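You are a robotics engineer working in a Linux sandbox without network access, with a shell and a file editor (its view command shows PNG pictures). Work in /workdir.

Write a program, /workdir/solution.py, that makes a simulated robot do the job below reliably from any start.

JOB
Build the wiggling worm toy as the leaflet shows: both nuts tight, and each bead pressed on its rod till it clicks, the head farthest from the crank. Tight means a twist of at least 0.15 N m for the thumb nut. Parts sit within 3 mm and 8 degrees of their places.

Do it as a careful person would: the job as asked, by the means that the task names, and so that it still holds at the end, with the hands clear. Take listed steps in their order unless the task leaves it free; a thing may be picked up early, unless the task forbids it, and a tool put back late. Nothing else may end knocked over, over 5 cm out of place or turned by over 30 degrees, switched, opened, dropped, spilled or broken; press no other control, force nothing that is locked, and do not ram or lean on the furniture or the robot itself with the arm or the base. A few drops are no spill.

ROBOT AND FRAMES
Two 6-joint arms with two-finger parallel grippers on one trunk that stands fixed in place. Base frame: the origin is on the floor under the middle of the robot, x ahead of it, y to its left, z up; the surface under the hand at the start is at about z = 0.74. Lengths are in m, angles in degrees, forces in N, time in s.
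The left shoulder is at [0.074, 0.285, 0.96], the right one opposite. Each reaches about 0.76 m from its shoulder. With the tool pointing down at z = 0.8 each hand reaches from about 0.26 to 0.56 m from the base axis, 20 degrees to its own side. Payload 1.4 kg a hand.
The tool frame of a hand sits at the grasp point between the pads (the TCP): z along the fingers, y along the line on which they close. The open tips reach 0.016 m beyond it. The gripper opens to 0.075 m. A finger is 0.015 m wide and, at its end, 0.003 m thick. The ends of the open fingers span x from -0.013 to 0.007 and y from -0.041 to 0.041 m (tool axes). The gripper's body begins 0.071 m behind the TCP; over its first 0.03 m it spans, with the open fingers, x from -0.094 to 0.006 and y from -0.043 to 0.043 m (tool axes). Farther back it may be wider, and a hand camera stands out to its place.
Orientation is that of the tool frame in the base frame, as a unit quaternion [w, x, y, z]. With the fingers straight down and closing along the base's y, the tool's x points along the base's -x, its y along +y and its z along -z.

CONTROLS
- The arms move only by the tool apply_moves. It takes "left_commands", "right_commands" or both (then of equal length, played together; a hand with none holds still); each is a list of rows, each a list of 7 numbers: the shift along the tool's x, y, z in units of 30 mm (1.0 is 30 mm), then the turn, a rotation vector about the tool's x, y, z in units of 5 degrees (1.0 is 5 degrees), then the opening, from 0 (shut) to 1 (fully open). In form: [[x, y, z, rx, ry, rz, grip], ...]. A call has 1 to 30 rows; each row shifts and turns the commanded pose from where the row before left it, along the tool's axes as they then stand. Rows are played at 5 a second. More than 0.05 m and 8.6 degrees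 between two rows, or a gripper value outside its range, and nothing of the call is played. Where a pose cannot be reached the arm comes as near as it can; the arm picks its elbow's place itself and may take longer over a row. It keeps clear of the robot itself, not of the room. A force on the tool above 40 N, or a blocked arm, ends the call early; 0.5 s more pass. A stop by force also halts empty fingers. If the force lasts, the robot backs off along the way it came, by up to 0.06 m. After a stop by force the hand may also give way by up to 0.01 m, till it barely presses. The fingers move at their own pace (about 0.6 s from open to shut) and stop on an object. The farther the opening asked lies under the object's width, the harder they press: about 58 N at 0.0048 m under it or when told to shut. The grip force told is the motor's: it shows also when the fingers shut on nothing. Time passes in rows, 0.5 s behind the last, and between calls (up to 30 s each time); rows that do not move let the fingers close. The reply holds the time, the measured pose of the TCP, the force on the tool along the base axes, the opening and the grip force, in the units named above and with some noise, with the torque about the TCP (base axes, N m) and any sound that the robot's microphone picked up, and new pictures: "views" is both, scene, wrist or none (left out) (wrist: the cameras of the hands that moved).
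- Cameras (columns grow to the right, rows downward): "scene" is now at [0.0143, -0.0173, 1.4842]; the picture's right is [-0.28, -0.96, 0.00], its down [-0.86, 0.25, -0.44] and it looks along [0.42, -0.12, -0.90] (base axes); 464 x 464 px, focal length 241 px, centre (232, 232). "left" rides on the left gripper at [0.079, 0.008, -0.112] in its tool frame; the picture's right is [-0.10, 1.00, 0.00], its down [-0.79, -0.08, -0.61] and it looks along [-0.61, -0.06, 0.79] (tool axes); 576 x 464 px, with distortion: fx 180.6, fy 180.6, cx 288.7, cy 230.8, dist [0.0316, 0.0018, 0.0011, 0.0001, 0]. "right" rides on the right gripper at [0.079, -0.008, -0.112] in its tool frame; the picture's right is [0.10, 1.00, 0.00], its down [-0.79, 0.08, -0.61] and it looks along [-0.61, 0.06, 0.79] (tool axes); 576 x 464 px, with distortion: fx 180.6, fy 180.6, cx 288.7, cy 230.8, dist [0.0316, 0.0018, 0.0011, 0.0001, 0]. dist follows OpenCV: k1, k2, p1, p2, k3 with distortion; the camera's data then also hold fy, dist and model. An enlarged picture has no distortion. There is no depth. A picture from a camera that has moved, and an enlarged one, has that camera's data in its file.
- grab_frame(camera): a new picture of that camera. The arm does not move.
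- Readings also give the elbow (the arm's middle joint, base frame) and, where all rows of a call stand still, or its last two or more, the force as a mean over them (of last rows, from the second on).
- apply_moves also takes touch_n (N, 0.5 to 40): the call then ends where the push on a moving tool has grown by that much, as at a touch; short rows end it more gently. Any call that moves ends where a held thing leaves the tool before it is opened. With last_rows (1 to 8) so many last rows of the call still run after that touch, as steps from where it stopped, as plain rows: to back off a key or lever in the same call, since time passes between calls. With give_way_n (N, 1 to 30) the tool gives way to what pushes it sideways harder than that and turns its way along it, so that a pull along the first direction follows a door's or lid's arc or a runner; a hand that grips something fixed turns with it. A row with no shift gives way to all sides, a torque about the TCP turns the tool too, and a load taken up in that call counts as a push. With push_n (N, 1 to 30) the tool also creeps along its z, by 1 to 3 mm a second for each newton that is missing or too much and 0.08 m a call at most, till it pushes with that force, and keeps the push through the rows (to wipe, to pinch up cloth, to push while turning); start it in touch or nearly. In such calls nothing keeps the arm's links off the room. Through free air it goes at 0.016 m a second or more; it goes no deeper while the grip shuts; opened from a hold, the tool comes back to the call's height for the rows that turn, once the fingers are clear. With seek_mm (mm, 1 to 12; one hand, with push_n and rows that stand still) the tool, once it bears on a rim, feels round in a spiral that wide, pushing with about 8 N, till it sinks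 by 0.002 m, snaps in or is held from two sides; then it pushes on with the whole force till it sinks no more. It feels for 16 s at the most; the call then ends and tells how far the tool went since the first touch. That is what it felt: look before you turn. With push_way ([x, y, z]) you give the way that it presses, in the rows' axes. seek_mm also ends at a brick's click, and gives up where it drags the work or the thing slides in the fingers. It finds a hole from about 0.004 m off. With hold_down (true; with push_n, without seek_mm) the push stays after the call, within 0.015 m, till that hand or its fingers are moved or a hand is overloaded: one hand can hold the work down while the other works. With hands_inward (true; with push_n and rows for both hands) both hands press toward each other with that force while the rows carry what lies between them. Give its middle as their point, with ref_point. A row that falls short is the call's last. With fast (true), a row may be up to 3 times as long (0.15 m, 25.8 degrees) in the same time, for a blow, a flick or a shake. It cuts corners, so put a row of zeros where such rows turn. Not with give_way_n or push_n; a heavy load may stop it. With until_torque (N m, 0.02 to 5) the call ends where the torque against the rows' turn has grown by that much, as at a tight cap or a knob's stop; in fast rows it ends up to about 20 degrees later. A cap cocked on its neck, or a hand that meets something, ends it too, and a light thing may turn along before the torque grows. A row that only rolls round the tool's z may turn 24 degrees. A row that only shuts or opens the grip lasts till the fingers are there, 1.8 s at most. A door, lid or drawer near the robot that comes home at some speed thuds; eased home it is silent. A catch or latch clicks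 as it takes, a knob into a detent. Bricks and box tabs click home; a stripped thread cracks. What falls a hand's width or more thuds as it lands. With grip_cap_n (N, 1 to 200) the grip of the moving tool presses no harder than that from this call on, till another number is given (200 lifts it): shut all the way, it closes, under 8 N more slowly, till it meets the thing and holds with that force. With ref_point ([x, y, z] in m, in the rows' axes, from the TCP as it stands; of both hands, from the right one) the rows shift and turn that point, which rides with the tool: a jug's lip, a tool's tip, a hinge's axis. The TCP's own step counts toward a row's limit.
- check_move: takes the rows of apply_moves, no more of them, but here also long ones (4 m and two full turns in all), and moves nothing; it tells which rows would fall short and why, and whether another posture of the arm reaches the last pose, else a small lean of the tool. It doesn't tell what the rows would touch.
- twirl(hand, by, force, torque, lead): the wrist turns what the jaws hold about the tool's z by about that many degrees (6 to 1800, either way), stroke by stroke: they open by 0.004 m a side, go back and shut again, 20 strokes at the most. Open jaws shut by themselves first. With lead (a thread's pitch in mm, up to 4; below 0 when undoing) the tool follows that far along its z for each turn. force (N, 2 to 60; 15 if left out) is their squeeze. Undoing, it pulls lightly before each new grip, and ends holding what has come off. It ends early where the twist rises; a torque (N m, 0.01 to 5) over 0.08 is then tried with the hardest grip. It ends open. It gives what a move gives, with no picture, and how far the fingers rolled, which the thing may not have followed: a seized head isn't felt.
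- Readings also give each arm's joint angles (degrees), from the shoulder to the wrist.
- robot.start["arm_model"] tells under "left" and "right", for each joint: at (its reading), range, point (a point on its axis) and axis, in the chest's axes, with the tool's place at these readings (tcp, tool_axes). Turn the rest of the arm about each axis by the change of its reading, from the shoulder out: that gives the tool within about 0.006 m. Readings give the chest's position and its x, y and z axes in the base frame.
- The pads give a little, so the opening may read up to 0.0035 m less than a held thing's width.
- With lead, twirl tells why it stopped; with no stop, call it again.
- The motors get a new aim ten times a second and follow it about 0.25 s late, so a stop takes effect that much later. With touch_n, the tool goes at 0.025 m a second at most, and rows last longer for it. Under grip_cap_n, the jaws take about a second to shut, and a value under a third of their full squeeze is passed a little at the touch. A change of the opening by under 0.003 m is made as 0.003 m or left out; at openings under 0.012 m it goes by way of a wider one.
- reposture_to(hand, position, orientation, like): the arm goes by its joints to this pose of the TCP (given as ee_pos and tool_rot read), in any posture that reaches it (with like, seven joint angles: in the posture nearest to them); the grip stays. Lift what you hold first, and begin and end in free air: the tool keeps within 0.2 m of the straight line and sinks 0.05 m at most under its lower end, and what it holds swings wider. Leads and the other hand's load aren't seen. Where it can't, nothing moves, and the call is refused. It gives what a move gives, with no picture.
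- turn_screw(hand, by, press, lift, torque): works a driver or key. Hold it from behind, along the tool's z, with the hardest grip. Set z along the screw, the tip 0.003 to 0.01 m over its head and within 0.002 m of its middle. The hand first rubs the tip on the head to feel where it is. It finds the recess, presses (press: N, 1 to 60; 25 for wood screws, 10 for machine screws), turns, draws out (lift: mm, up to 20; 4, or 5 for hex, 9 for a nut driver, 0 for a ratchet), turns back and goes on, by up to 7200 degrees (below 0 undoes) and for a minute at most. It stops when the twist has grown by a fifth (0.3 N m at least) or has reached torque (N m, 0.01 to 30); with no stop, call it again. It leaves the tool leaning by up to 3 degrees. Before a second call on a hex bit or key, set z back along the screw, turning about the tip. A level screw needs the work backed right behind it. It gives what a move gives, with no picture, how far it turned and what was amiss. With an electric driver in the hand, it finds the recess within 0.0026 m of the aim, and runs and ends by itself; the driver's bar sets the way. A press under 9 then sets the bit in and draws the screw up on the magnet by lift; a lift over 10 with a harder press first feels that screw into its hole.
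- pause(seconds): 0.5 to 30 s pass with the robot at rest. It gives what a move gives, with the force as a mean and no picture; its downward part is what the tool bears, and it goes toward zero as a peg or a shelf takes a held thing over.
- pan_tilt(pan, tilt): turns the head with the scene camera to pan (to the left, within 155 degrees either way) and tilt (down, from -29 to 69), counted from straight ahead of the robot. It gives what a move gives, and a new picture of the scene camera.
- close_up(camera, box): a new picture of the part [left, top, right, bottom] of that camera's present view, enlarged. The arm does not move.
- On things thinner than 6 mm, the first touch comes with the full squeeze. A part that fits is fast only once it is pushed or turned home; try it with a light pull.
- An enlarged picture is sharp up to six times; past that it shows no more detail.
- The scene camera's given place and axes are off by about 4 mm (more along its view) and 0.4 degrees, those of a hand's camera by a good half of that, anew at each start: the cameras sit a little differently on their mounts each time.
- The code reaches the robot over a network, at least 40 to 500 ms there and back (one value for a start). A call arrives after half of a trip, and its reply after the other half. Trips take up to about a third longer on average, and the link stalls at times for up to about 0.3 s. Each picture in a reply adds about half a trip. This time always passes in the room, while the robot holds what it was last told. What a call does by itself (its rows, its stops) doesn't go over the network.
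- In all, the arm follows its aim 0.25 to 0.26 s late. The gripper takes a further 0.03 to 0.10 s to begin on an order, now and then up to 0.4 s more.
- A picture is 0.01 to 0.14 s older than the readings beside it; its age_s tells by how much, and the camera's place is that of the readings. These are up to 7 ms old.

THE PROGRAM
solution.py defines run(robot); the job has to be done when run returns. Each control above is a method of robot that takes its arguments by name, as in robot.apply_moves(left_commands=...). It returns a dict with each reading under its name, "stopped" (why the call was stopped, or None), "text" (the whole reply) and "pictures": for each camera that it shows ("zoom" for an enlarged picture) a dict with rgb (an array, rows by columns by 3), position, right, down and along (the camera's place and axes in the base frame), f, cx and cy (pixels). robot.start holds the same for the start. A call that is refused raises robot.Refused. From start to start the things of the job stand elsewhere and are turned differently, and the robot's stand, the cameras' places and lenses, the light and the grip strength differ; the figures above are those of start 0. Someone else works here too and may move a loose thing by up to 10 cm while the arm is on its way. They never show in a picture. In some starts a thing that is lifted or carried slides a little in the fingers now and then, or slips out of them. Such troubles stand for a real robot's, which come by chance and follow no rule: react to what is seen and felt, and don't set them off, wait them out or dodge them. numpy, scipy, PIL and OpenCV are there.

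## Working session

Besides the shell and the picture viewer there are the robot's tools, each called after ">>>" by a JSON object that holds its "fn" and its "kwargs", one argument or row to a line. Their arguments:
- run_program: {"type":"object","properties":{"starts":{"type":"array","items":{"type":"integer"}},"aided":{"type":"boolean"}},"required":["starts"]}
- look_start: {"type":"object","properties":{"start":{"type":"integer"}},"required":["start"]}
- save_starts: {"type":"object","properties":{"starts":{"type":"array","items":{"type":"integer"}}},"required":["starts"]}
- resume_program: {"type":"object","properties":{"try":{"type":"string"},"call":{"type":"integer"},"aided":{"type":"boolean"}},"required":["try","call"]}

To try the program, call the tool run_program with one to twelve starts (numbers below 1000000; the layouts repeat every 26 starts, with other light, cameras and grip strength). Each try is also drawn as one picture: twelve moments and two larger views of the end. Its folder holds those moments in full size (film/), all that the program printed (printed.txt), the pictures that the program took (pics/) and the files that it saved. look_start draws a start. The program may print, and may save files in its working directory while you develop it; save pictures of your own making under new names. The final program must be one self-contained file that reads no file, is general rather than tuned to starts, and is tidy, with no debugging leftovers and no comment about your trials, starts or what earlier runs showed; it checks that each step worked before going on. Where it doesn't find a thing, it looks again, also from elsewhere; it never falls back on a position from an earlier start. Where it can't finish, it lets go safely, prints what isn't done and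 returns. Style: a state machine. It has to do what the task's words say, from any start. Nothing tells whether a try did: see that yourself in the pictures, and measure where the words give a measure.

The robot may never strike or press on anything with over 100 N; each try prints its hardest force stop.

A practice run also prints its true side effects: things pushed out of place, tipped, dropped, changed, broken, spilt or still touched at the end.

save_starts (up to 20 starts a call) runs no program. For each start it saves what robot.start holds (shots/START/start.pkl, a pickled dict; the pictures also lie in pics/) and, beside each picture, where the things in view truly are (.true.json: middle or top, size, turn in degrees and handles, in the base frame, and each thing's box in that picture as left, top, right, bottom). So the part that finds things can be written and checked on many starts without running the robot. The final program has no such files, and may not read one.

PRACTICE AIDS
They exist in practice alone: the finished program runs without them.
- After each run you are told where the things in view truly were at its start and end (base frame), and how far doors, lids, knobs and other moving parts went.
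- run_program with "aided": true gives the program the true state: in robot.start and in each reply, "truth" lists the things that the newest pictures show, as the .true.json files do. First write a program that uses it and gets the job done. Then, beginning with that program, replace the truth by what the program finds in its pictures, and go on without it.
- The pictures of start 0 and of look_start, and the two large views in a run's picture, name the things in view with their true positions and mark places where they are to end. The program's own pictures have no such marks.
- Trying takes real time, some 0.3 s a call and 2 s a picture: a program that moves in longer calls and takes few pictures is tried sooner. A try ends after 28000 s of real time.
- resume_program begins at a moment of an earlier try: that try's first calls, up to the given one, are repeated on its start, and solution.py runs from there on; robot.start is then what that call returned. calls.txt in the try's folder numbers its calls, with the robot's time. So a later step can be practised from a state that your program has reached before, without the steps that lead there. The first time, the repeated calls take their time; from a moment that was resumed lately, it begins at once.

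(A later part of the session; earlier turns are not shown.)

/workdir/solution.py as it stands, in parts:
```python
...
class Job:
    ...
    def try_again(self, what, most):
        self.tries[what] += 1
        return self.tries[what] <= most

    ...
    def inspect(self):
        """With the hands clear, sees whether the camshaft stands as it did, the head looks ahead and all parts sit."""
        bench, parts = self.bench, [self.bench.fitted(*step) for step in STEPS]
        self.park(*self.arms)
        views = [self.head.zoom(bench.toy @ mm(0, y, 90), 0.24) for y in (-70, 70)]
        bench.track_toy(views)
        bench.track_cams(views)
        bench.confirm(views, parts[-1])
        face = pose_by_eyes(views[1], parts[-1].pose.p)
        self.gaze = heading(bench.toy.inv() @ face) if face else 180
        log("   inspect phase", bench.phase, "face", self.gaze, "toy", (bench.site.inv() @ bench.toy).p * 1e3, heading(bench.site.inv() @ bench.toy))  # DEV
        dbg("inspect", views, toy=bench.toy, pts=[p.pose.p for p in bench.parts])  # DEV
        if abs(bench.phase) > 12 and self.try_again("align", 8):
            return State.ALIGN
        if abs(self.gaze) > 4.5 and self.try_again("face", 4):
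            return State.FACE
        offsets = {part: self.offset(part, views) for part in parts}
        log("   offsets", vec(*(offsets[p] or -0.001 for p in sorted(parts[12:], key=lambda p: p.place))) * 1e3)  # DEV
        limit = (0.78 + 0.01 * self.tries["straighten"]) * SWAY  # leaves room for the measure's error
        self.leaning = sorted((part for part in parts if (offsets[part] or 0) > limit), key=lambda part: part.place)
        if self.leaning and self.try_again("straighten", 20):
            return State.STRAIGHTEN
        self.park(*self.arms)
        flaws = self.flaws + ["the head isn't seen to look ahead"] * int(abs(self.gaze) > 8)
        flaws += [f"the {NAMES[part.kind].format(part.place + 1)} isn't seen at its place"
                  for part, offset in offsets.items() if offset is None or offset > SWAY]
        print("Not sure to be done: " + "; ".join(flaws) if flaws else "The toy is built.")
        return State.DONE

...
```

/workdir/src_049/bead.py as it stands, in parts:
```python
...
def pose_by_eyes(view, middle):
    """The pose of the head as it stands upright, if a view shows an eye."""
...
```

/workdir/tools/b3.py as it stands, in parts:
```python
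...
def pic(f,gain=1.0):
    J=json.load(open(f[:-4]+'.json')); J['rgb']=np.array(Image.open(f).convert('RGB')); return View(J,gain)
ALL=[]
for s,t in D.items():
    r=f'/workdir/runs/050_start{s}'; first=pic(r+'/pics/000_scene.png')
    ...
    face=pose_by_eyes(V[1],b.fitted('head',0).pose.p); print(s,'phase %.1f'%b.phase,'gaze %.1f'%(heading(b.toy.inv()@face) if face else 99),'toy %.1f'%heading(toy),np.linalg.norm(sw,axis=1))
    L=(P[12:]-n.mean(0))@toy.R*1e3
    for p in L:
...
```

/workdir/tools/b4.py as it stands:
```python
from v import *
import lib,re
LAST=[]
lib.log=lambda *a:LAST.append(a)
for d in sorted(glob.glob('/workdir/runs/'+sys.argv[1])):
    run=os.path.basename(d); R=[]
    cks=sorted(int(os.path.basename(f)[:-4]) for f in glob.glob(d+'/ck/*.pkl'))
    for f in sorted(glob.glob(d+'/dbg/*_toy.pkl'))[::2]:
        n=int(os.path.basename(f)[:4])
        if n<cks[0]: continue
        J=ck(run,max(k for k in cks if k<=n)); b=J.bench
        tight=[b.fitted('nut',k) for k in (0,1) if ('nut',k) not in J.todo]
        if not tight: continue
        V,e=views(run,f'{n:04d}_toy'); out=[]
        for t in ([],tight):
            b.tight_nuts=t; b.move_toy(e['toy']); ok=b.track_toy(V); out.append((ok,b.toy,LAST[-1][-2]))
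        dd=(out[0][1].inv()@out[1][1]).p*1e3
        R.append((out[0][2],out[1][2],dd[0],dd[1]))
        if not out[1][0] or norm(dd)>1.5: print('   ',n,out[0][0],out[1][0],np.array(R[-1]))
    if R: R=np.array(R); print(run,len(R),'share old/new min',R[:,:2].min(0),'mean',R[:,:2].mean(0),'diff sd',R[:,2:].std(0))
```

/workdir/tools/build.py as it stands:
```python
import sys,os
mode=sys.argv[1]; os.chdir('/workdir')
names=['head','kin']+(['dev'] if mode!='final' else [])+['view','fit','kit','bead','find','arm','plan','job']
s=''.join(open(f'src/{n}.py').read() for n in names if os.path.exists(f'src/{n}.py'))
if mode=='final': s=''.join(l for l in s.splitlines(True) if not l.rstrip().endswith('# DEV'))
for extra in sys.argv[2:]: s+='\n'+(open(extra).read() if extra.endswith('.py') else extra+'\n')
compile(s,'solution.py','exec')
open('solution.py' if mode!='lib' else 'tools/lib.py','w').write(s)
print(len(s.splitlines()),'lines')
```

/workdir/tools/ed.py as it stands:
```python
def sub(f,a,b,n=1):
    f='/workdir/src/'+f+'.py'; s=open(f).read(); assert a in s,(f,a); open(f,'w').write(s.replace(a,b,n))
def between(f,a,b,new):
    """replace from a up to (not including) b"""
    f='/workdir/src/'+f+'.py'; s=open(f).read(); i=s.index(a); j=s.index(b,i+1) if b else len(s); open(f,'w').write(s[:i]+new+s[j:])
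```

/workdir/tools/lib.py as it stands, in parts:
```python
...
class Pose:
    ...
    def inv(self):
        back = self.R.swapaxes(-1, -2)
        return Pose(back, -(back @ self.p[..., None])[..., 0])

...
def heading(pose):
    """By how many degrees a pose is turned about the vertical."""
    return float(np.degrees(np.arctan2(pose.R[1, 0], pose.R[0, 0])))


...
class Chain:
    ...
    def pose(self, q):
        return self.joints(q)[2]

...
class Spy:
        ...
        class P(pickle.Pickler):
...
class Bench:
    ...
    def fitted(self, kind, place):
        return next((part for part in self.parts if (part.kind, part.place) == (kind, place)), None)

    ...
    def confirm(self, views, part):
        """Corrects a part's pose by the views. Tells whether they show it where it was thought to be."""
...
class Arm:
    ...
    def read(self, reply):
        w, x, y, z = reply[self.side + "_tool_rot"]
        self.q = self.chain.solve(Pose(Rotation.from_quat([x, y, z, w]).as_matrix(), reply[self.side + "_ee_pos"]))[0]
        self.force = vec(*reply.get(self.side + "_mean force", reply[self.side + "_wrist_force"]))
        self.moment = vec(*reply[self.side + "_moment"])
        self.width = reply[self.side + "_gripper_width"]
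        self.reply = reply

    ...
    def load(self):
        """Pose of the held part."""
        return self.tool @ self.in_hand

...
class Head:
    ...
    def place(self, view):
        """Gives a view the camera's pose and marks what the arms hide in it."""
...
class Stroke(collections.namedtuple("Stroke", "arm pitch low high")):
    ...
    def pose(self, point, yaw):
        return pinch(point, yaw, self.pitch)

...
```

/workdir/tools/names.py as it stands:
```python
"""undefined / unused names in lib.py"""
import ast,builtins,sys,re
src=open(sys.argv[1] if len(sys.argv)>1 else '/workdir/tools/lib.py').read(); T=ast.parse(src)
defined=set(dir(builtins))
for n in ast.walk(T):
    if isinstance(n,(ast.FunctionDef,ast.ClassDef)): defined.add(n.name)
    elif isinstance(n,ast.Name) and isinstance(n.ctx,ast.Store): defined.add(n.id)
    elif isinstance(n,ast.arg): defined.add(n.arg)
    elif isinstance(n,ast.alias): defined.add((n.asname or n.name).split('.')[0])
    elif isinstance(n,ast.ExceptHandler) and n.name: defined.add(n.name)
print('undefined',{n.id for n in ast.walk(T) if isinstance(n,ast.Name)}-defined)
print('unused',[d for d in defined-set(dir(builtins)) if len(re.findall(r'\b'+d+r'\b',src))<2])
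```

>>> {"fn": "run_program", "kwargs": {
  "starts": [287,292,298,299,300,301,302,303,304,305,306,307],
  "aided": true
}}

```text
start 287: the program ran to its end; ended at 1849 s after 1550 calls; force stops 0; side effects: none; picture: runs/051_start287/film.png
truly, at the start (base frame, m): guide bar middle [0.364, -0.057, 0.758], turned 88.0 degrees; grass card middle [0.61, -0.113, 0.773], turned -90.0 degrees; push rod middle [0.42, 0.154, 0.791], turned -90.0 degrees; push rod middle [0.47, 0.154, 0.791], turned -90.0 degrees; push rod middle [0.52, 0.154, 0.791], turned -90.0 degrees; push rod middle [0.57, 0.154, 0.791], turned -90.0 degrees; push rod middle [0.42, 0.106, 0.791], turned -90.0 degrees; push rod middle [0.47, 0.106, 0.791], turned -90.0 degrees; push rod middle [0.52, 0.106, 0.791], turned -90.0 degrees; push rod middle [0.57, 0.106, 0.791], turned -90.0 degrees; thumb nut middle [0.428, -0.23, 0.755], turned -89.0 degrees; thumb nut middle [0.307, -0.227, 0.752], turned -8.0 degrees; head bead middle [0.607, -0.423, 0.762], turned 87.0 degrees; body bead middle [0.421, -0.121, 0.762], turned -6.0 degrees; body bead middle [0.668, -0.415, 0.762], turned -148.0 degrees; body bead middle [0.406, -0.303, 0.762], turned -75.0 degrees
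truly, at the end (base frame, m): guide bar middle [0.506, -0.107, 0.832], turned 90.0 degrees; grass card middle [0.475, -0.106, 0.784], turned -90.0 degrees; push rod middle [0.507, -0.152, 0.854], turned -135.0 degrees; push rod middle [0.507, -0.122, 0.848], turned -114.0 degrees; push rod middle [0.507, -0.092, 0.845], turned -118.0 degrees; push rod middle [0.506, -0.061, 0.848], turned -123.0 degrees; push rod middle [0.506, -0.212, 0.854], turned -119.0 degrees; push rod middle [0.505, -0.181, 0.857], turned -135.0 degrees; push rod middle [0.506, -0.032, 0.854], turned -99.0 degrees; push rod middle [0.508, -0.002, 0.857], turned -15.0 degrees; thumb nut middle [0.507, 0.04, 0.847], turned -83.0 degrees; thumb nut middle [0.506, -0.252, 0.847], turned -83.0 degrees; head bead middle [0.509, -0.002, 0.897], turned -89.0 degrees; body bead middle [0.506, -0.033, 0.894], turned -2.0 degrees; body bead middle [0.505, -0.181, 0.897], turned -54.0 degrees; body bead middle [0.508, -0.152, 0.894], turned -31.0 degrees
The toy is built.

start 292: the program ran to its end; ended at 1761 s after 1527 calls; force stops 0; side effects: none; picture: runs/051_start292/film.png
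truly, at the start (base frame, m): guide bar middle [0.353, -0.019, 0.758], turned 89.0 degrees; grass card middle [0.61, -0.113, 0.773], turned -90.0 degrees; push rod middle [0.42, 0.154, 0.791], turned -90.0 degrees; push rod middle [0.47, 0.154, 0.791], turned -90.0 degrees; push rod middle [0.52, 0.154, 0.791], turned -90.0 degrees; push rod middle [0.57, 0.154, 0.791], turned -90.0 degrees; push rod middle [0.42, 0.106, 0.791], turned -90.0 degrees; push rod middle [0.47, 0.106, 0.791], turned -90.0 degrees; push rod middle [0.52, 0.106, 0.791], turned -90.0 degrees; push rod middle [0.57, 0.106, 0.791], turned -90.0 degrees; thumb nut middle [0.32, -0.22, 0.755], turned 172.0 degrees; thumb nut middle [0.433, -0.054, 0.755], turned 30.0 degrees; head bead middle [0.632, -0.485, 0.753], turned -167.0 degrees; body bead middle [0.334, -0.313, 0.762], turned -31.0 degrees; body bead middle [0.58, -0.413, 0.762], turned -90.0 degrees; body bead middle [0.43, -0.134, 0.762], turned -114.0 degrees
truly, at the end (base frame, m): guide bar middle [0.499, -0.099, 0.832], turned 89.0 degrees; grass card middle [0.467, -0.098, 0.784], turned -90.0 degrees; push rod middle [0.499, -0.144, 0.855], turned -136.0 degrees; push rod middle [0.499, -0.113, 0.848], turned -129.0 degrees; push rod middle [0.498, -0.054, 0.848], turned -132.0 degrees; push rod middle [0.499, -0.084, 0.845], turned -114.0 degrees; push rod middle [0.497, -0.204, 0.854], turned -111.0 degrees; push rod middle [0.497, -0.174, 0.857], turned -121.0 degrees; push rod middle [0.498, -0.024, 0.854], turned -82.0 degrees; push rod middle [0.499, 0.006, 0.857], turned 106.0 degrees; thumb nut middle [0.498, -0.244, 0.847], turned -142.0 degrees; thumb nut middle [0.5, 0.048, 0.847], turned 40.0 degrees;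 head bead middle [0.497, 0.006, 0.897], turned -90.0 degrees; body bead middle [0.5, -0.084, 0.885], turned 54.0 degrees; body bead middle [0.496, -0.174, 0.897], turned 3.0 degrees; body bead middle [0.499, -0.144, 0.894], turned -85.0 degrees
The toy is built.

start 298: the program ran to its end; ended at 2631 s after 1760 calls; force stops 0; side effects: none; picture: runs/051_start298/film.png
truly, at the start (base frame, m): guide bar middle [0.365, -0.063, 0.758], turned -90.0 degrees; grass card middle [0.61, -0.063, 0.773], turned -90.0 degrees; push rod middle [0.42, 0.204, 0.791], turned -90.0 degrees; push rod middle [0.47, 0.204, 0.791], turned -90.0 degrees; push rod middle [0.52, 0.204, 0.791], turned -90.0 degrees; push rod middle [0.57, 0.204, 0.791], turned -90.0 degrees; push rod middle [0.42, 0.156, 0.791], turned -90.0 degrees; push rod middle [0.47, 0.156, 0.791], turned -90.0 degrees; push rod middle [0.52, 0.156, 0.791], turned -90.0 degrees; push rod middle [0.57, 0.156, 0.791], turned -90.0 degrees; thumb nut middle [0.432, -0.183, 0.755], turned 19.0 degrees; thumb nut middle [0.421, 0.033, 0.755], turned -139.0 degrees; body bead middle [0.472, -0.353, 0.762], turned -37.0 degrees; body bead middle [0.679, -0.364, 0.762], turned 81.0 degrees; body bead middle [0.331, -0.303, 0.762], turned -13.0 degrees; body bead middle [0.321, -0.392, 0.762], turned -66.0 degrees
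truly, at the end (base frame, m): guide bar middle [0.51, -0.059, 0.832], turned -89.0 degrees; grass card middle [0.477, -0.059, 0.784], turned -89.0 degrees; push rod middle [0.507, 0.046, 0.857], turned -59.0 degrees; push rod middle [0.508, 0.015, 0.854], turned -105.0 degrees; push rod middle [0.508, -0.015, 0.848], turned -104.0 degrees; push rod middle [0.511, -0.074, 0.848], turned -134.0 degrees; push rod middle [0.51, -0.165, 0.854], turned -109.0 degrees; push rod middle [0.511, -0.134, 0.857], turned -118.0 degrees; push rod middle [0.511, -0.104, 0.854], turned -134.0 degrees; push rod middle [0.509, -0.043, 0.845], turned -104.0 degrees; thumb nut middle [0.512, -0.204, 0.847], turned -4.0 degrees; thumb nut middle [0.507, 0.088, 0.847], turned -142.0 degrees; head bead middle [0.505, 0.046, 0.897], turned -89.0 degrees; body bead middle [0.507, 0.014, 0.894], turned 8.0 degrees; body bead middle [0.512, -0.074, 0.888], turned 155.0 degrees; body bead middle [0.511, -0.103, 0.893], turned 45.0 degrees
The toy is built.

start 299: the program ran to its end; ended at 1838 s after 1487 calls; force stops 0; side effects: none; picture: runs/051_start299/film.png
truly, at the start (base frame, m): guide bar middle [0.365, 0.087, 0.758], turned -90.0 degrees; grass card middle [0.61, 0.087, 0.773], turned -90.0 degrees; push rod middle [0.42, 0.354, 0.791], turned -90.0 degrees; push rod middle [0.47, 0.354, 0.791], turned -90.0 degrees; push rod middle [0.52, 0.354, 0.791], turned -90.0 degrees; push rod middle [0.57, 0.354, 0.791], turned -90.0 degrees; push rod middle [0.42, 0.306, 0.791], turned -90.0 degrees; push rod middle [0.47, 0.306, 0.791], turned -90.0 degrees; push rod middle [0.52, 0.306, 0.791], turned -90.0 degrees; push rod middle [0.57, 0.306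, 0.791], turned -90.0 degrees; thumb nut middle [0.422, 0.142, 0.755], turned -82.0 degrees; thumb nut middle [0.335, -0.176, 0.755], turned -22.0 degrees; head bead middle [0.523, -0.261, 0.753], turned -144.0 degrees; body bead middle [0.413, 0.059, 0.762], turned 121.0 degrees; body bead middle [0.58, -0.213, 0.762], turned -90.0 degrees; body bead middle [0.446, -0.177, 0.762], turned -127.0 degrees
truly, at the end (base frame, m): guide bar middle [0.503, 0.087, 0.832], turned -90.0 degrees; grass card middle [0.471, 0.086, 0.784], turned -90.0 degrees; push rod middle [0.504, 0.192, 0.857], turned -67.0 degrees; push rod middle [0.503, 0.102, 0.845], turned -105.0 degrees; push rod middle [0.504, 0.042, 0.854], turned -106.0 degrees; push rod middle [0.503, 0.131, 0.848], turned -105.0 degrees; push rod middle [0.503, 0.162, 0.854], turned -105.0 degrees; push rod middle [0.504, 0.073, 0.848], turned -105.0 degrees; push rod middle [0.502, 0.012, 0.857], turned -117.0 degrees; push rod middle [0.503, -0.018, 0.854], turned -114.0 degrees; thumb nut middle [0.503, 0.233, 0.847], turned -68.0 degrees; thumb nut middle [0.503, -0.059, 0.847], turned -24.0 degrees; head bead middle [0.505, 0.192, 0.897], turned -89.0 degrees; body bead middle [0.503, 0.161, 0.894], turned 91.0 degrees; body bead middle [0.502, 0.131, 0.888], turned -32.0 degrees; body bead middle [0.504, 0.043, 0.893], turned -97.0 degrees
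The toy is built.

start 300: the program ran to its end; ended at 1742 s after 1352 calls; force stops 0; side effects: none; picture: runs/051_start300/film.png
truly, at the start (base frame, m): guide bar middle [0.26, -0.009, 0.758], turned 88.0 degrees; grass card middle [0.51, -0.113, 0.773], turned -90.0 degrees; push rod middle [0.32, 0.154, 0.791], turned -90.0 degrees; push rod middle [0.37, 0.154, 0.791], turned -90.0 degrees; push rod middle [0.42, 0.154, 0.791], turned -90.0 degrees; push rod middle [0.47, 0.154, 0.791], turned -90.0 degrees; push rod middle [0.32, 0.106, 0.791], turned -90.0 degrees; push rod middle [0.37, 0.106, 0.791], turned -90.0 degrees; push rod middle [0.42, 0.106, 0.791], turned -90.0 degrees; push rod middle [0.47, 0.106, 0.791], turned -90.0 degrees; thumb nut middle [0.207, -0.235, 0.752], turned 137.0 degrees; thumb nut middle [0.321, -0.297, 0.755], turned -166.0 degrees; head bead middle [0.379, -0.412, 0.762], turned -150.0 degrees; body bead middle [0.389, -0.32, 0.762], turned 60.0 degrees; body bead middle [0.48, -0.413, 0.762], turned -90.0 degrees; body bead middle [0.321, -0.079, 0.762], turned -108.0 degrees
truly, at the end (base frame, m): guide bar middle [0.407, -0.111, 0.832], turned 90.0 degrees; grass card middle [0.375, -0.111, 0.784], turned -90.0 degrees; push rod middle [0.407, -0.156, 0.855], turned -156.0 degrees; push rod middle [0.406, -0.006, 0.857], turned -119.0 degrees; push rod middle [0.406, -0.037, 0.853], turned -105.0 degrees; push rod middle [0.407, -0.096, 0.846], turned -118.0 degrees; push rod middle [0.407, -0.216, 0.853], turned -135.0 degrees; push rod middle [0.406, -0.186, 0.857], turned -135.0 degrees; push rod middle [0.407, -0.126, 0.849], turned -120.0 degrees; push rod middle [0.406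, -0.066, 0.847], turned -117.0 degrees; thumb nut middle [0.407, -0.257, 0.847], turned 52.0 degrees; thumb nut middle [0.406, 0.035, 0.847], turned -156.0 degrees; head bead middle [0.405, -0.006, 0.897], turned -90.0 degrees; body bead middle [0.405, -0.094, 0.885], turned 97.0 degrees; body bead middle [0.405, -0.066, 0.887], turned 20.0 degrees; body bead middle [0.405, -0.037, 0.893], turned -123.0 degrees
The toy is built.

start 301: the program ran to its end; ended at 1992 s after 1364 calls; force stops 0; side effects: none; picture: runs/051_start301/film.png
truly, at the start (base frame, m): guide bar middle [0.265, 0.037, 0.758], turned -90.0 degrees; grass card middle [0.51, 0.037, 0.773], turned -90.0 degrees; push rod middle [0.32, 0.304, 0.791], turned -90.0 degrees; push rod middle [0.37, 0.304, 0.791], turned -90.0 degrees; push rod middle [0.42, 0.304, 0.791], turned -90.0 degrees; push rod middle [0.47, 0.304, 0.791], turned -90.0 degrees; push rod middle [0.32, 0.256, 0.791], turned -90.0 degrees; push rod middle [0.37, 0.256, 0.791], turned -90.0 degrees; push rod middle [0.42, 0.256, 0.791], turned -90.0 degrees; push rod middle [0.47, 0.256, 0.791], turned -90.0 degrees; thumb nut middle [0.321, -0.122, 0.755], turned -49.0 degrees; thumb nut middle [0.331, -0.06, 0.755], turned -43.0 degrees; head bead middle [0.407, -0.286, 0.762], turned 0.0 degrees; body bead middle [0.216, -0.072, 0.762], turned 99.0 degrees; body bead middle [0.527, -0.269, 0.762], turned -2.0 degrees; body bead middle [0.37, -0.237, 0.762], turned 35.0 degrees
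truly, at the end (base frame, m): guide bar middle [0.406, 0.038, 0.832], turned -89.0 degrees; grass card middle [0.374, 0.038, 0.784], turned -89.0 degrees; push rod middle [0.404, 0.142, 0.857], turned 90.0 degrees; push rod middle [0.405, 0.082, 0.848], turned -107.0 degrees; push rod middle [0.406, 0.023, 0.848], turned -104.0 degrees; push rod middle [0.406, -0.037, 0.857], turned -135.0 degrees; push rod middle [0.405, 0.112, 0.854], turned -104.0 degrees; push rod middle [0.405, 0.053, 0.845], turned -100.0 degrees; push rod middle [0.407, -0.008, 0.854], turned -105.0 degrees; push rod middle [0.407, -0.068, 0.854], turned -134.0 degrees; thumb nut middle [0.408, -0.108, 0.847], turned -85.0 degrees; thumb nut middle [0.404, 0.184, 0.847], turned -6.0 degrees; head bead middle [0.403, 0.142, 0.897], turned -90.0 degrees; body bead middle [0.406, -0.068, 0.894], turned 100.0 degrees; body bead middle [0.405, 0.023, 0.888], turned 73.0 degrees; body bead middle [0.405, 0.112, 0.894], turned 67.0 degrees
The toy is built.

start 302: the program ran to its end; ended at 2482 s after 1590 calls; force stops 0; side effects: none; picture: runs/051_start302/film.png
truly, at the start (base frame, m): guide bar middle [0.265, 0.037, 0.758], turned -90.0 degrees; grass card middle [0.51, 0.037, 0.773], turned -90.0 degrees; push rod middle [0.32, 0.304, 0.791], turned -90.0 degrees; push rod middle [0.37, 0.304, 0.791], turned -90.0 degrees; push rod middle [0.42, 0.304, 0.791], turned -90.0 degrees; push rod middle [0.47, 0.304, 0.791], turned -90.0 degrees; push rod middle [0.32, 0.256, 0.791], turned -90.0 degrees; push rod middle [0.37, 0.256, 0.791], turned -90.0 degrees; push rod middle [0.42, 0.256, 0.791], turned -90.0 degrees; push rod middle [0.47, 0.256,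 0.791], turned -90.0 degrees; thumb nut middle [0.207, 0.048, 0.752], turned -117.0 degrees; thumb nut middle [0.412, -0.213, 0.755], turned -91.0 degrees; head bead middle [0.457, -0.329, 0.753], turned -79.0 degrees; body bead middle [0.23, -0.215, 0.762], turned 33.0 degrees; body bead middle [0.542, -0.266, 0.762], turned -177.0 degrees; body bead middle [0.378, -0.16, 0.762], turned 72.0 degrees
truly, at the end (base frame, m): guide bar middle [0.406, 0.039, 0.832], turned -89.0 degrees; grass card middle [0.374, 0.038, 0.784], turned -89.0 degrees; push rod middle [0.403, 0.144, 0.857], turned -109.0 degrees; push rod middle [0.404, 0.084, 0.848], turned -107.0 degrees; push rod middle [0.408, -0.006, 0.854], turned -114.0 degrees; push rod middle [0.408, -0.066, 0.854], turned -134.0 degrees; push rod middle [0.403, 0.114, 0.854], turned -92.0 degrees; push rod middle [0.405, 0.054, 0.845], turned -99.0 degrees; push rod middle [0.406, 0.024, 0.848], turned -101.0 degrees; push rod middle [0.407, -0.036, 0.857], turned -132.0 degrees; thumb nut middle [0.409, -0.107, 0.847], turned -21.0 degrees; thumb nut middle [0.402, 0.185, 0.847], turned -50.0 degrees; head bead middle [0.402, 0.144, 0.897], turned -92.0 degrees; body bead middle [0.408, -0.066, 0.894], turned 83.0 degrees; body bead middle [0.403, 0.084, 0.888], turned -102.0 degrees; body bead middle [0.408, -0.006, 0.894], turned 93.0 degrees
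insert: the part has slipped from the fingers
The toy is built.

start 303: the program ran to its end; ended at 2221 s after 1532 calls; force stops 0; side effects: none; picture: runs/051_start303/film.png
truly, at the start (base frame, m): guide bar middle [0.365, -0.063, 0.758], turned -90.0 degrees; grass card middle [0.61, -0.063, 0.773], turned -90.0 degrees; push rod middle [0.42, 0.204, 0.791], turned -90.0 degrees; push rod middle [0.47, 0.204, 0.791], turned -90.0 degrees; push rod middle [0.52, 0.204, 0.791], turned -90.0 degrees; push rod middle [0.57, 0.204, 0.791], turned -90.0 degrees; push rod middle [0.42, 0.156, 0.791], turned -90.0 degrees; push rod middle [0.47, 0.156, 0.791], turned -90.0 degrees; push rod middle [0.52, 0.156, 0.791], turned -90.0 degrees; push rod middle [0.57, 0.156, 0.791], turned -90.0 degrees; thumb nut middle [0.419, 0.04, 0.755], turned -108.0 degrees; thumb nut middle [0.41, -0.206, 0.755], turned 5.0 degrees; head bead middle [0.457, -0.409, 0.753], turned -133.0 degrees; body bead middle [0.324, -0.26, 0.762], turned 131.0 degrees; body bead middle [0.58, -0.363, 0.762], turned -90.0 degrees; body bead middle [0.483, -0.256, 0.762], turned 172.0 degrees
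truly, at the end (base frame, m): guide bar middle [0.507, -0.056, 0.832], turned -90.0 degrees; grass card middle [0.475, -0.056, 0.784], turned -90.0 degrees; push rod middle [0.506, 0.049, 0.857], turned -168.0 degrees; push rod middle [0.506, 0.018, 0.854], turned -105.0 degrees; push rod middle [0.507, -0.011, 0.848], turned -103.0 degrees; push rod middle [0.508, -0.071, 0.848], turned -114.0 degrees; push rod middle [0.507, -0.162, 0.854], turned -118.0 degrees; push rod middle [0.508, -0.131, 0.857], turned -120.0 degrees; push rod middle [0.507, -0.101, 0.854], turned -114.0 degrees; push rod middle [0.508, -0.042, 0.845], turned -109.0 degrees; thumb nut middle [0.506, 0.09, 0.847], turned -109.0 degrees; thumb nut middle [0.507, -0.202, 0.847], turned -7.0 degrees; head bead middle [0.505, 0.049, 0.897], turned -91.0 degrees; body bead middle [0.508, -0.042, 0.885], turned 142.0 degrees; body bead middle [0.507, -0.012, 0.888], turned -12.0 degrees; body bead middle [0.506, -0.101, 0.894], turned -168.0 degrees
The toy is built.

start 304: the program ran to its end; ended at 2782 s after 1860 calls; force stops 0; side effects: none; picture: runs/051_start304/film.png
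truly, at the start (base frame, m): guide bar middle [0.415, -0.013, 0.758], turned -90.0 degrees; grass card middle [0.66, -0.013, 0.773], turned -90.0 degrees; push rod middle [0.47, 0.254, 0.791], turned -90.0 degrees; push rod middle [0.52, 0.254, 0.791], turned -90.0 degrees; push rod middle [0.57, 0.254, 0.791], turned -90.0 degrees; push rod middle [0.62, 0.254, 0.791], turned -90.0 degrees; push rod middle [0.47, 0.206, 0.791], turned -90.0 degrees; push rod middle [0.52, 0.206, 0.791], turned -90.0 degrees; push rod middle [0.57, 0.206, 0.791], turned -90.0 degrees; push rod middle [0.62, 0.206, 0.791], turned -90.0 degrees; thumb nut middle [0.352, 0.052, 0.746], turned -23.0 degrees; thumb nut middle [0.36, -0.098, 0.753], turned 34.0 degrees; head bead middle [0.548, -0.394, 0.753], turned 140.0 degrees; body bead middle [0.417, -0.212, 0.762], turned 149.0 degrees; body bead middle [0.63, -0.313, 0.762], turned -90.0 degrees; body bead middle [0.481, -0.198, 0.762], turned -126.0 degrees
truly, at the end (base frame, m): guide bar middle [0.543, -0.011, 0.832], turned -90.0 degrees; grass card middle [0.512, -0.011, 0.784], turned -90.0 degrees; push rod middle [0.542, 0.033, 0.848], turned -111.0 degrees; push rod middle [0.544, -0.026, 0.848], turned -125.0 degrees; push rod middle [0.543, -0.086, 0.857], turned -123.0 degrees; push rod middle [0.542, 0.064, 0.854], turned -105.0 degrees; push rod middle [0.543, -0.116, 0.854], turned -135.0 degrees; push rod middle [0.542, 0.003, 0.845], turned -105.0 degrees; push rod middle [0.544, -0.055, 0.854], turned -122.0 degrees; push rod middle [0.542, 0.093, 0.857], turned -79.0 degrees; thumb nut middle [0.543, 0.135, 0.847], turned -26.0 degrees; thumb nut middle [0.544, -0.157, 0.847], turned -82.0 degrees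; head bead middle [0.541, 0.094, 0.897], turned -86.0 degrees; body bead middle [0.544, -0.054, 0.894], turned -167.0 degrees; body bead middle [0.541, 0.033, 0.888], turned -5.0 degrees; body bead middle [0.541, 0.004, 0.885], turned -80.0 degrees
The toy is built.

start 305: the program ran to its end; ended at 1958 s after 1649 calls; force stops 0; side effects: none; picture: runs/051_start305/film.png
truly, at the start (base frame, m): guide bar middle [0.365, -0.063, 0.758], turned -90.0 degrees; grass card middle [0.61, -0.063, 0.773], turned -90.0 degrees; push rod middle [0.42, 0.204, 0.791], turned -90.0 degrees; push rod middle [0.47, 0.204, 0.791], turned -90.0 degrees; push rod middle [0.52, 0.204, 0.791], turned -90.0 degrees; push rod middle [0.57, 0.204, 0.791], turned -90.0 degrees; push rod middle [0.42, 0.156, 0.791], turned -90.0 degrees; push rod middle [0.47, 0.156, 0.791], turned -90.0 degrees; push rod middle [0.52, 0.156, 0.791], turned -90.0 degrees; push rod middle [0.57, 0.156, 0.791], turned -90.0 degrees; thumb nut middle [0.423, -0.018, 0.755], turned 90.0 degrees; thumb nut middle [0.307, -0.046, 0.752], turned -13.0 degrees; head bead middle [0.512, -0.409, 0.753], turned -119.0 degrees; body bead middle [0.388, -0.328, 0.762], turned -69.0 degrees; body bead middle [0.609, -0.365, 0.762], turned -113.0 degrees; body bead middle [0.318, -0.136, 0.762], turned -102.0 degrees
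truly, at the end (base frame, m): guide bar middle [0.503, -0.053, 0.832], turned -91.0 degrees; grass card middle [0.471, -0.053, 0.784], turned -91.0 degrees; push rod middle [0.505, 0.052, 0.857], turned -148.0 degrees; push rod middle [0.503, 0.022, 0.855], turned -106.0 degrees; push rod middle [0.503, -0.008, 0.849], turned -102.0 degrees; push rod middle [0.503, -0.069, 0.848], turned -112.0 degrees; push rod middle [0.502, -0.158, 0.855], turned -121.0 degrees; push rod middle [0.503, -0.129, 0.857], turned -118.0 degrees; push rod middle [0.503, -0.099, 0.854], turned -136.0 degrees; push rod middle [0.503, -0.039, 0.845], turned -108.0 degrees; thumb nut middle [0.504, 0.093, 0.847], turned 96.0 degrees; thumb nut middle [0.501, -0.199, 0.847], turned -114.0 degrees; head bead middle [0.505, 0.052, 0.897], turned -90.0 degrees; body bead middle [0.502, -0.099, 0.893], turned -22.0 degrees; body bead middle [0.502, -0.069, 0.887], turned 0.0 degrees; body bead middle [0.502, -0.156, 0.894], turned -88.0 degrees
The toy is built.

start 306: the program ran to its end; ended at 1772 s after 1441 calls; force stops 0; side effects: none; picture: runs/051_start306/film.png
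truly, at the start (base frame, m): guide bar middle [0.265, 0.037, 0.758], turned -90.0 degrees; grass card middle [0.51, 0.037, 0.773], turned -90.0 degrees; push rod middle [0.32, 0.304, 0.791], turned -90.0 degrees; push rod middle [0.37, 0.304, 0.791], turned -90.0 degrees; push rod middle [0.42, 0.304, 0.791], turned -90.0 degrees; push rod middle [0.47, 0.304, 0.791], turned -90.0 degrees; push rod middle [0.32, 0.256, 0.791], turned -90.0 degrees; push rod middle [0.37, 0.256, 0.791], turned -90.0 degrees; push rod middle [0.42, 0.256, 0.791], turned -90.0 degrees; push rod middle [0.47, 0.256, 0.791], turned -90.0 degrees; thumb nut middle [0.217, 0.034, 0.755], turned -137.0 degrees; thumb nut middle [0.201, -0.022, 0.746], turned -69.0 degrees; head bead middle [0.547, -0.282, 0.762], turned 136.0 degrees; body bead middle [0.325, -0.014, 0.762], turned 167.0 degrees; body bead middle [0.48, -0.263, 0.762], turned -90.0 degrees; body bead middle [0.406, -0.18, 0.762], turned -70.0 degrees
truly, at the end (base frame, m): guide bar middle [0.397, 0.039, 0.832], turned -92.0 degrees; grass card middle [0.366, 0.04, 0.784], turned -92.0 degrees; push rod middle [0.4, 0.144, 0.857], turned -47.0 degrees; push rod middle [0.398, 0.085, 0.848], turned -107.0 degrees; push rod middle [0.396, -0.007, 0.855], turned -124.0 degrees; push rod middle [0.393, -0.065, 0.854], turned -137.0 degrees; push rod middle [0.4, 0.114, 0.854], turned -88.0 degrees; push rod middle [0.397, 0.054, 0.845], turned -108.0 degrees; push rod middle [0.397, 0.024, 0.848], turned -88.0 degrees; push rod middle [0.394, -0.036, 0.857], turned -120.0 degrees; thumb nut middle [0.402, 0.185, 0.847], turned 126.0 degrees; thumb nut middle [0.393, -0.107, 0.847], turned -131.0 degrees; head bead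 middle [0.398, 0.145, 0.897], turned -92.0 degrees; body bead middle [0.396, 0.054, 0.885], turned 158.0 degrees; body bead middle [0.397, 0.025, 0.888], turned -2.0 degrees; body bead middle [0.396, -0.008, 0.894], turned 18.0 degrees
tighten: the nut isn't tight yet
The toy is built.

start 307: the program ran to its end; ended at 1949 s after 1500 calls; force stops 0; side effects: none; picture: runs/051_start307/film.png
truly, at the start (base frame, m): guide bar middle [0.365, -0.063, 0.758], turned -90.0 degrees; grass card middle [0.61, -0.063, 0.773], turned -90.0 degrees; push rod middle [0.42, 0.204, 0.791], turned -90.0 degrees; push rod middle [0.47, 0.204, 0.791], turned -90.0 degrees; push rod middle [0.52, 0.204, 0.791], turned -90.0 degrees; push rod middle [0.57, 0.204, 0.791], turned -90.0 degrees; push rod middle [0.42, 0.156, 0.791], turned -90.0 degrees; push rod middle [0.47, 0.156, 0.791], turned -90.0 degrees; push rod middle [0.52, 0.156, 0.791], turned -90.0 degrees; push rod middle [0.57, 0.156, 0.791], turned -90.0 degrees; thumb nut middle [0.309, -0.089, 0.753], turned -167.0 degrees; thumb nut middle [0.639, -0.336, 0.755], turned -122.0 degrees; head bead middle [0.628, -0.384, 0.762], turned 65.0 degrees; body bead middle [0.418, -0.205, 0.762], turned -166.0 degrees; body bead middle [0.338, -0.352, 0.762], turned -105.0 degrees; body bead middle [0.385, -0.363, 0.762], turned -90.0 degrees
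truly, at the end (base frame, m): guide bar middle [0.494, -0.054, 0.832], turned -93.0 degrees; grass card middle [0.462, -0.053, 0.784], turned -92.0 degrees; push rod middle [0.498, 0.05, 0.857], turned 38.0 degrees; push rod middle [0.497, 0.021, 0.854], turned -108.0 degrees; push rod middle [0.495, -0.009, 0.848], turned -109.0 degrees; push rod middle [0.494, -0.039, 0.845], turned -105.0 degrees; push rod middle [0.488, -0.159, 0.854], turned -137.0 degrees; push rod middle [0.49, -0.129, 0.857], turned -122.0 degrees; push rod middle [0.492, -0.098, 0.855], turned -123.0 degrees; push rod middle [0.494, -0.068, 0.848], turned -103.0 degrees; thumb nut middle [0.488, -0.199, 0.847], turned 109.0 degrees; thumb nut middle [0.5, 0.092, 0.847], turned -96.0 degrees; head bead middle [0.496, 0.051, 0.897], turned -92.0 degrees; body bead middle [0.496, 0.021, 0.893], turned -137.0 degrees; body bead middle [0.494, -0.009, 0.887], turned -20.0 degrees; body bead middle [0.492, -0.097, 0.894], turned -52.0 degrees
The toy is built.
```

```bash
cd /workdir && cp solution_049.py solution.py; n=$(grep -m1 "TROUBLE Slipped" runs/051_start302/log.txt | sed 's/^\[\([0-9]*\).*/\1/'); tools/l1 051_start302 $((n-12)) $((n+22)) " look |placed|seen| toy |find" 110 | cut -c1-1100; for f in runs/051_*/log.txt runs/047_*/log.txt; do echo -n "${f:14:3}: "; awk '/inspect phase/{printf "%.0f/%.0f ", $5,$7} / (FACE|ALIGN) /{printf "%s ", substr($3,1,1)} /  straighten /{printf "s%s ", $4}' $f; echo; done | cut -c1-230
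```

```text
1053 hole 0.027; 1053 TAKE ; 1059 gripped 26.8 [0.43 0.45 -1.77] 52.8; 1062 in hand [0.24 -0.08 0.45] [-0.14 0.21 -0.45] 0.966 86 0.966; 1062 INSERT ; 1064 TEXT heard: thud | stopped in row 8 (left hand): the held thing left the tool; the commanded pose ; 1064 TROUBLE Slipped('the part has slipped from the fingers'); 1064 RECOVER ; 1064 slipped at [-111.84 -286.43 147.89]; 1071 CHOOSE [('blue', 6)]; 1071 SEARCH ; 1086 missing []; 1086 CHOOSE [('blue', 6)]; 1086 EXAMINE ; 
287: -1/-89 F -1/2 s0 s1 s2 s3 s4 s5 s6 s7 -1/2 s1 s4 s5 s6 -1/1 s7 -2/2 
292: 5/180 F 5/1 s1 s2 s4 5/2 s6 s7 5/1 s7 5/1 
298: -1/-43 F -1/1 s1 s2 s3 s4 s5 s6 s7 -1/1 s0 s1 s4 s5 s6 -1/0 s0 s1 s4 s5 s6 s7 -1/-3 s4 s5 -1/-3 s3 s5 -1/-3 s4 s5 -1/-3 s0 s1 s4 s5 -1/-3 s0 s7 -1/180 F -1/1 s5 s6 -1/1 
299: -1/-47 F -1/2 s1 s2 s3 s4 s5 s6 s7 -1/2 s2 -1/2 
300: 10/13 F 11/1 s1 s4 s5 s6 s7 11/-0 s0 s4 s5 s6 10/-0 s1 s5 10/-0 
301: 1/180 F 1/-6 F 1/-0 s0 s1 s2 s3 s4 s5 s7 1/-1 s1 s5 1/-1 
302: 1/-4 s0 s2 s3 s4 s5 s7 1/-4 s0 s4 s5 1/-3 s2 s7 1/-3 s2 s4 s5 s7 1/-3 
303: -1/60 F -0/-0 s0 s1 s2 s4 s5 s6 s7 -0/-0 s5 -0/-0 s2 -0/-0 s5 -0/-0 
304: 0/-24 F -0/-0 s0 s1 s2 s3 s4 s5 s6 s7 1/-0 s1 s2 s4 s6 s7 0/0 s0 s1 s5 s7 -0/1 s0 s5 s7 1/4 s1 s2 s3 1/4 s1 s7 1/3 s2 s6 s7 1/4 s1 0/4 
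305: -4/43 F -4/1 s0 s1 s3 s4 s5 s6 s7 -4/0 s0 s4 s6 -4/1 s0 s4 -4/1 s5 -4/1 
306: 6/-58 F 6/1 s0 s1 s2 s4 s6 s7 6/1 s1 s7 6/0 s1 s4 6/0 
307: 5/180 F 6/1 s1 s2 s5 s6 s7 5/1 s1 s2 s6 5/1 s1 s6 s7 5/1 
262: 4/-37 F 4/1 s1 s4 s5 s7 4/0 
263: 
264: 4/52 F 4/0 s2 s3 s4 s5 s6 5/1 s0 s1 4/-1 s1 5/-1 
265: 5/-46 F 5/1 s1 s2 s3 s4 s7 6/1 
266: -5/85 F -5/-0 s0 s1 s2 s4 s5 s6 s7 -4/0 s2 s4 -4/0 s4 -4/0 
267: 5/-20 F 5/1 s2 s5 s7 5/0 s2 s5 5/1 s5 6/1 
268: 5/111 F 5/2 s0 s4 s5 s6 s7 5/1 
269: -6/46 F -6/1 s1 s2 s3 s4 s5 s7 -6/1 s2 -6/-0 
270: 
271: 13/89 A 1/91 F 1/0 s0 s1 s3 s4 s5 s6 s7 1/-1 s4 s5 s7 1/-0 
272: 
273: 2/-45 F 2/2 s1 s3 s4 s6 2/1 s3 2/1 
```

```bash
cd /workdir/tools && python3 - <<'E'
s=open('b3.py').read()
s=s.replace("for s,t in D.items():","for s,t in [(292,D[292])]:")
s=s[:s.index("    L=(P[12:]")]+'''
    f0=V[1].f; out=[]
    for f in fs[1200:]:
        J=json.load(open(f[:-4]+'.json'))
        if abs(J['f']-f0)<0.01*f0 and np.dot(J['along'],V[1].told.R[:,2])>0.99999 and abs(J['cx']-V[1].c[0])<25:
            v=H.place(pic(f,gain)); h=b.fitted('head',0); b.confirm([v],h); face=pose_by_eyes(v,h.pose.p)
            out.append('%s:%.1f(%.1f)'%(os.path.basename(f)[:4],heading(b.toy.inv()@face) if face else 99,(b.toy.inv()@h.pose.p)[0]*1e3))
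    print(*out)
'''
open('b4.py','w').write(s)
E
python3 b4.py; grep -n "def pose_by_eyes" -A28 ../src/bead.py
```

```text
292 phase 7.9 gaze 6.2 toy 2.0 [1.01 1.   1.74 2.48 1.83 1.54 1.8  1.43]

57:def pose_by_eyes(view, middle):
58-    """The pose of the head as it stands upright, if a view shows an eye."""
59-    spins = np.array([turn(EZ, yaw) @ turn(EY, nod) for yaw in range(0, 360, 2) for nod in (-6, -3, 0, 3, 6)])
60-    votes = np.zeros(len(spins))
61-    for ways in (spins @ eye for eye in EYES):
62-        pupil = on_rings(view, view.val, middle, ways, PUPIL[0], 0.0006).mean(1)
63-        white, tint = (on_rings(view, image, middle, ways, WHITE[0], 0.0028) for image in (view.val, view.sat))
64-        likeness = np.mean(tint < 0.5, 1) * np.clip(1.2 - pupil / (np.median(white, 1) + 0.01), 0, 1)
65-        votes += shown(view, middle, ways, 0.35) * (likeness - 0.3)
66-    log("   eyes", votes.max())  # DEV
67-    if votes.max() < 0.35:
68-        return None
69-    return fit_marks(view, Pose(spins[np.argmax(votes)], middle), EYES, (PUPIL, WHITE), 0.55)
```

```bash
cd /workdir/tools && sed -i "s/if abs(J\['f'\]-f0).*/if abs(J['f']-J0['f'])<0.02*J0['f'] and abs(J['cx']-J0['cx'])<25 and abs(J['cy']-J0['cy'])<25 and J['position'][2]>1.4:/; s/f0=V\[1\].f;/J0=json.load(open(sq[1][:-4]+'.json'));/; s/fs\[1200:\]/fs[400:]/" b4.py && python3 b4.py
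```

```text
292 phase 7.9 gaze 6.2 toy 2.0 [1.01 1.   1.74 2.48 1.83 1.54 1.8  1.43]
957_:99.0(-1.4) 1469:99.0(0.4) 1520:0.1(0.8) 1630:5.9(0.9) 1647:1.3(0.7) 1718:1.1(0.5) 1786:0.8(0.1) 1833:-8.3(-0.0) 1850:-0.9(-1.0) 1919:6.4(-1.6) 1958:1.0(-1.1) 2040:6.1(-3.6) 2089:6.0(-3.9) 2105:6.0(-4.0)
```

```bash
cd /workdir/tools && cat > e1.py <<'E'
from ed import *
sub('job','if abs(self.gaze) > 4.5 and self.try_again("face", 4):','if abs(self.gaze) > 5 and self.try_again("face", 15):')
E
python3 e1.py; cd ..; cp -r src src_052; python3 tools/build.py final; python3 tools/names.py solution.py | head -1; cp solution.py solution_052.py; diff solution_049.py solution.py
```

```text
2563 lines
undefined set()
2435c2435
<         if abs(self.gaze) > 4.5 and self.try_again("face", 4):
---
>         if abs(self.gaze) > 5 and self.try_again("face", 15):
```

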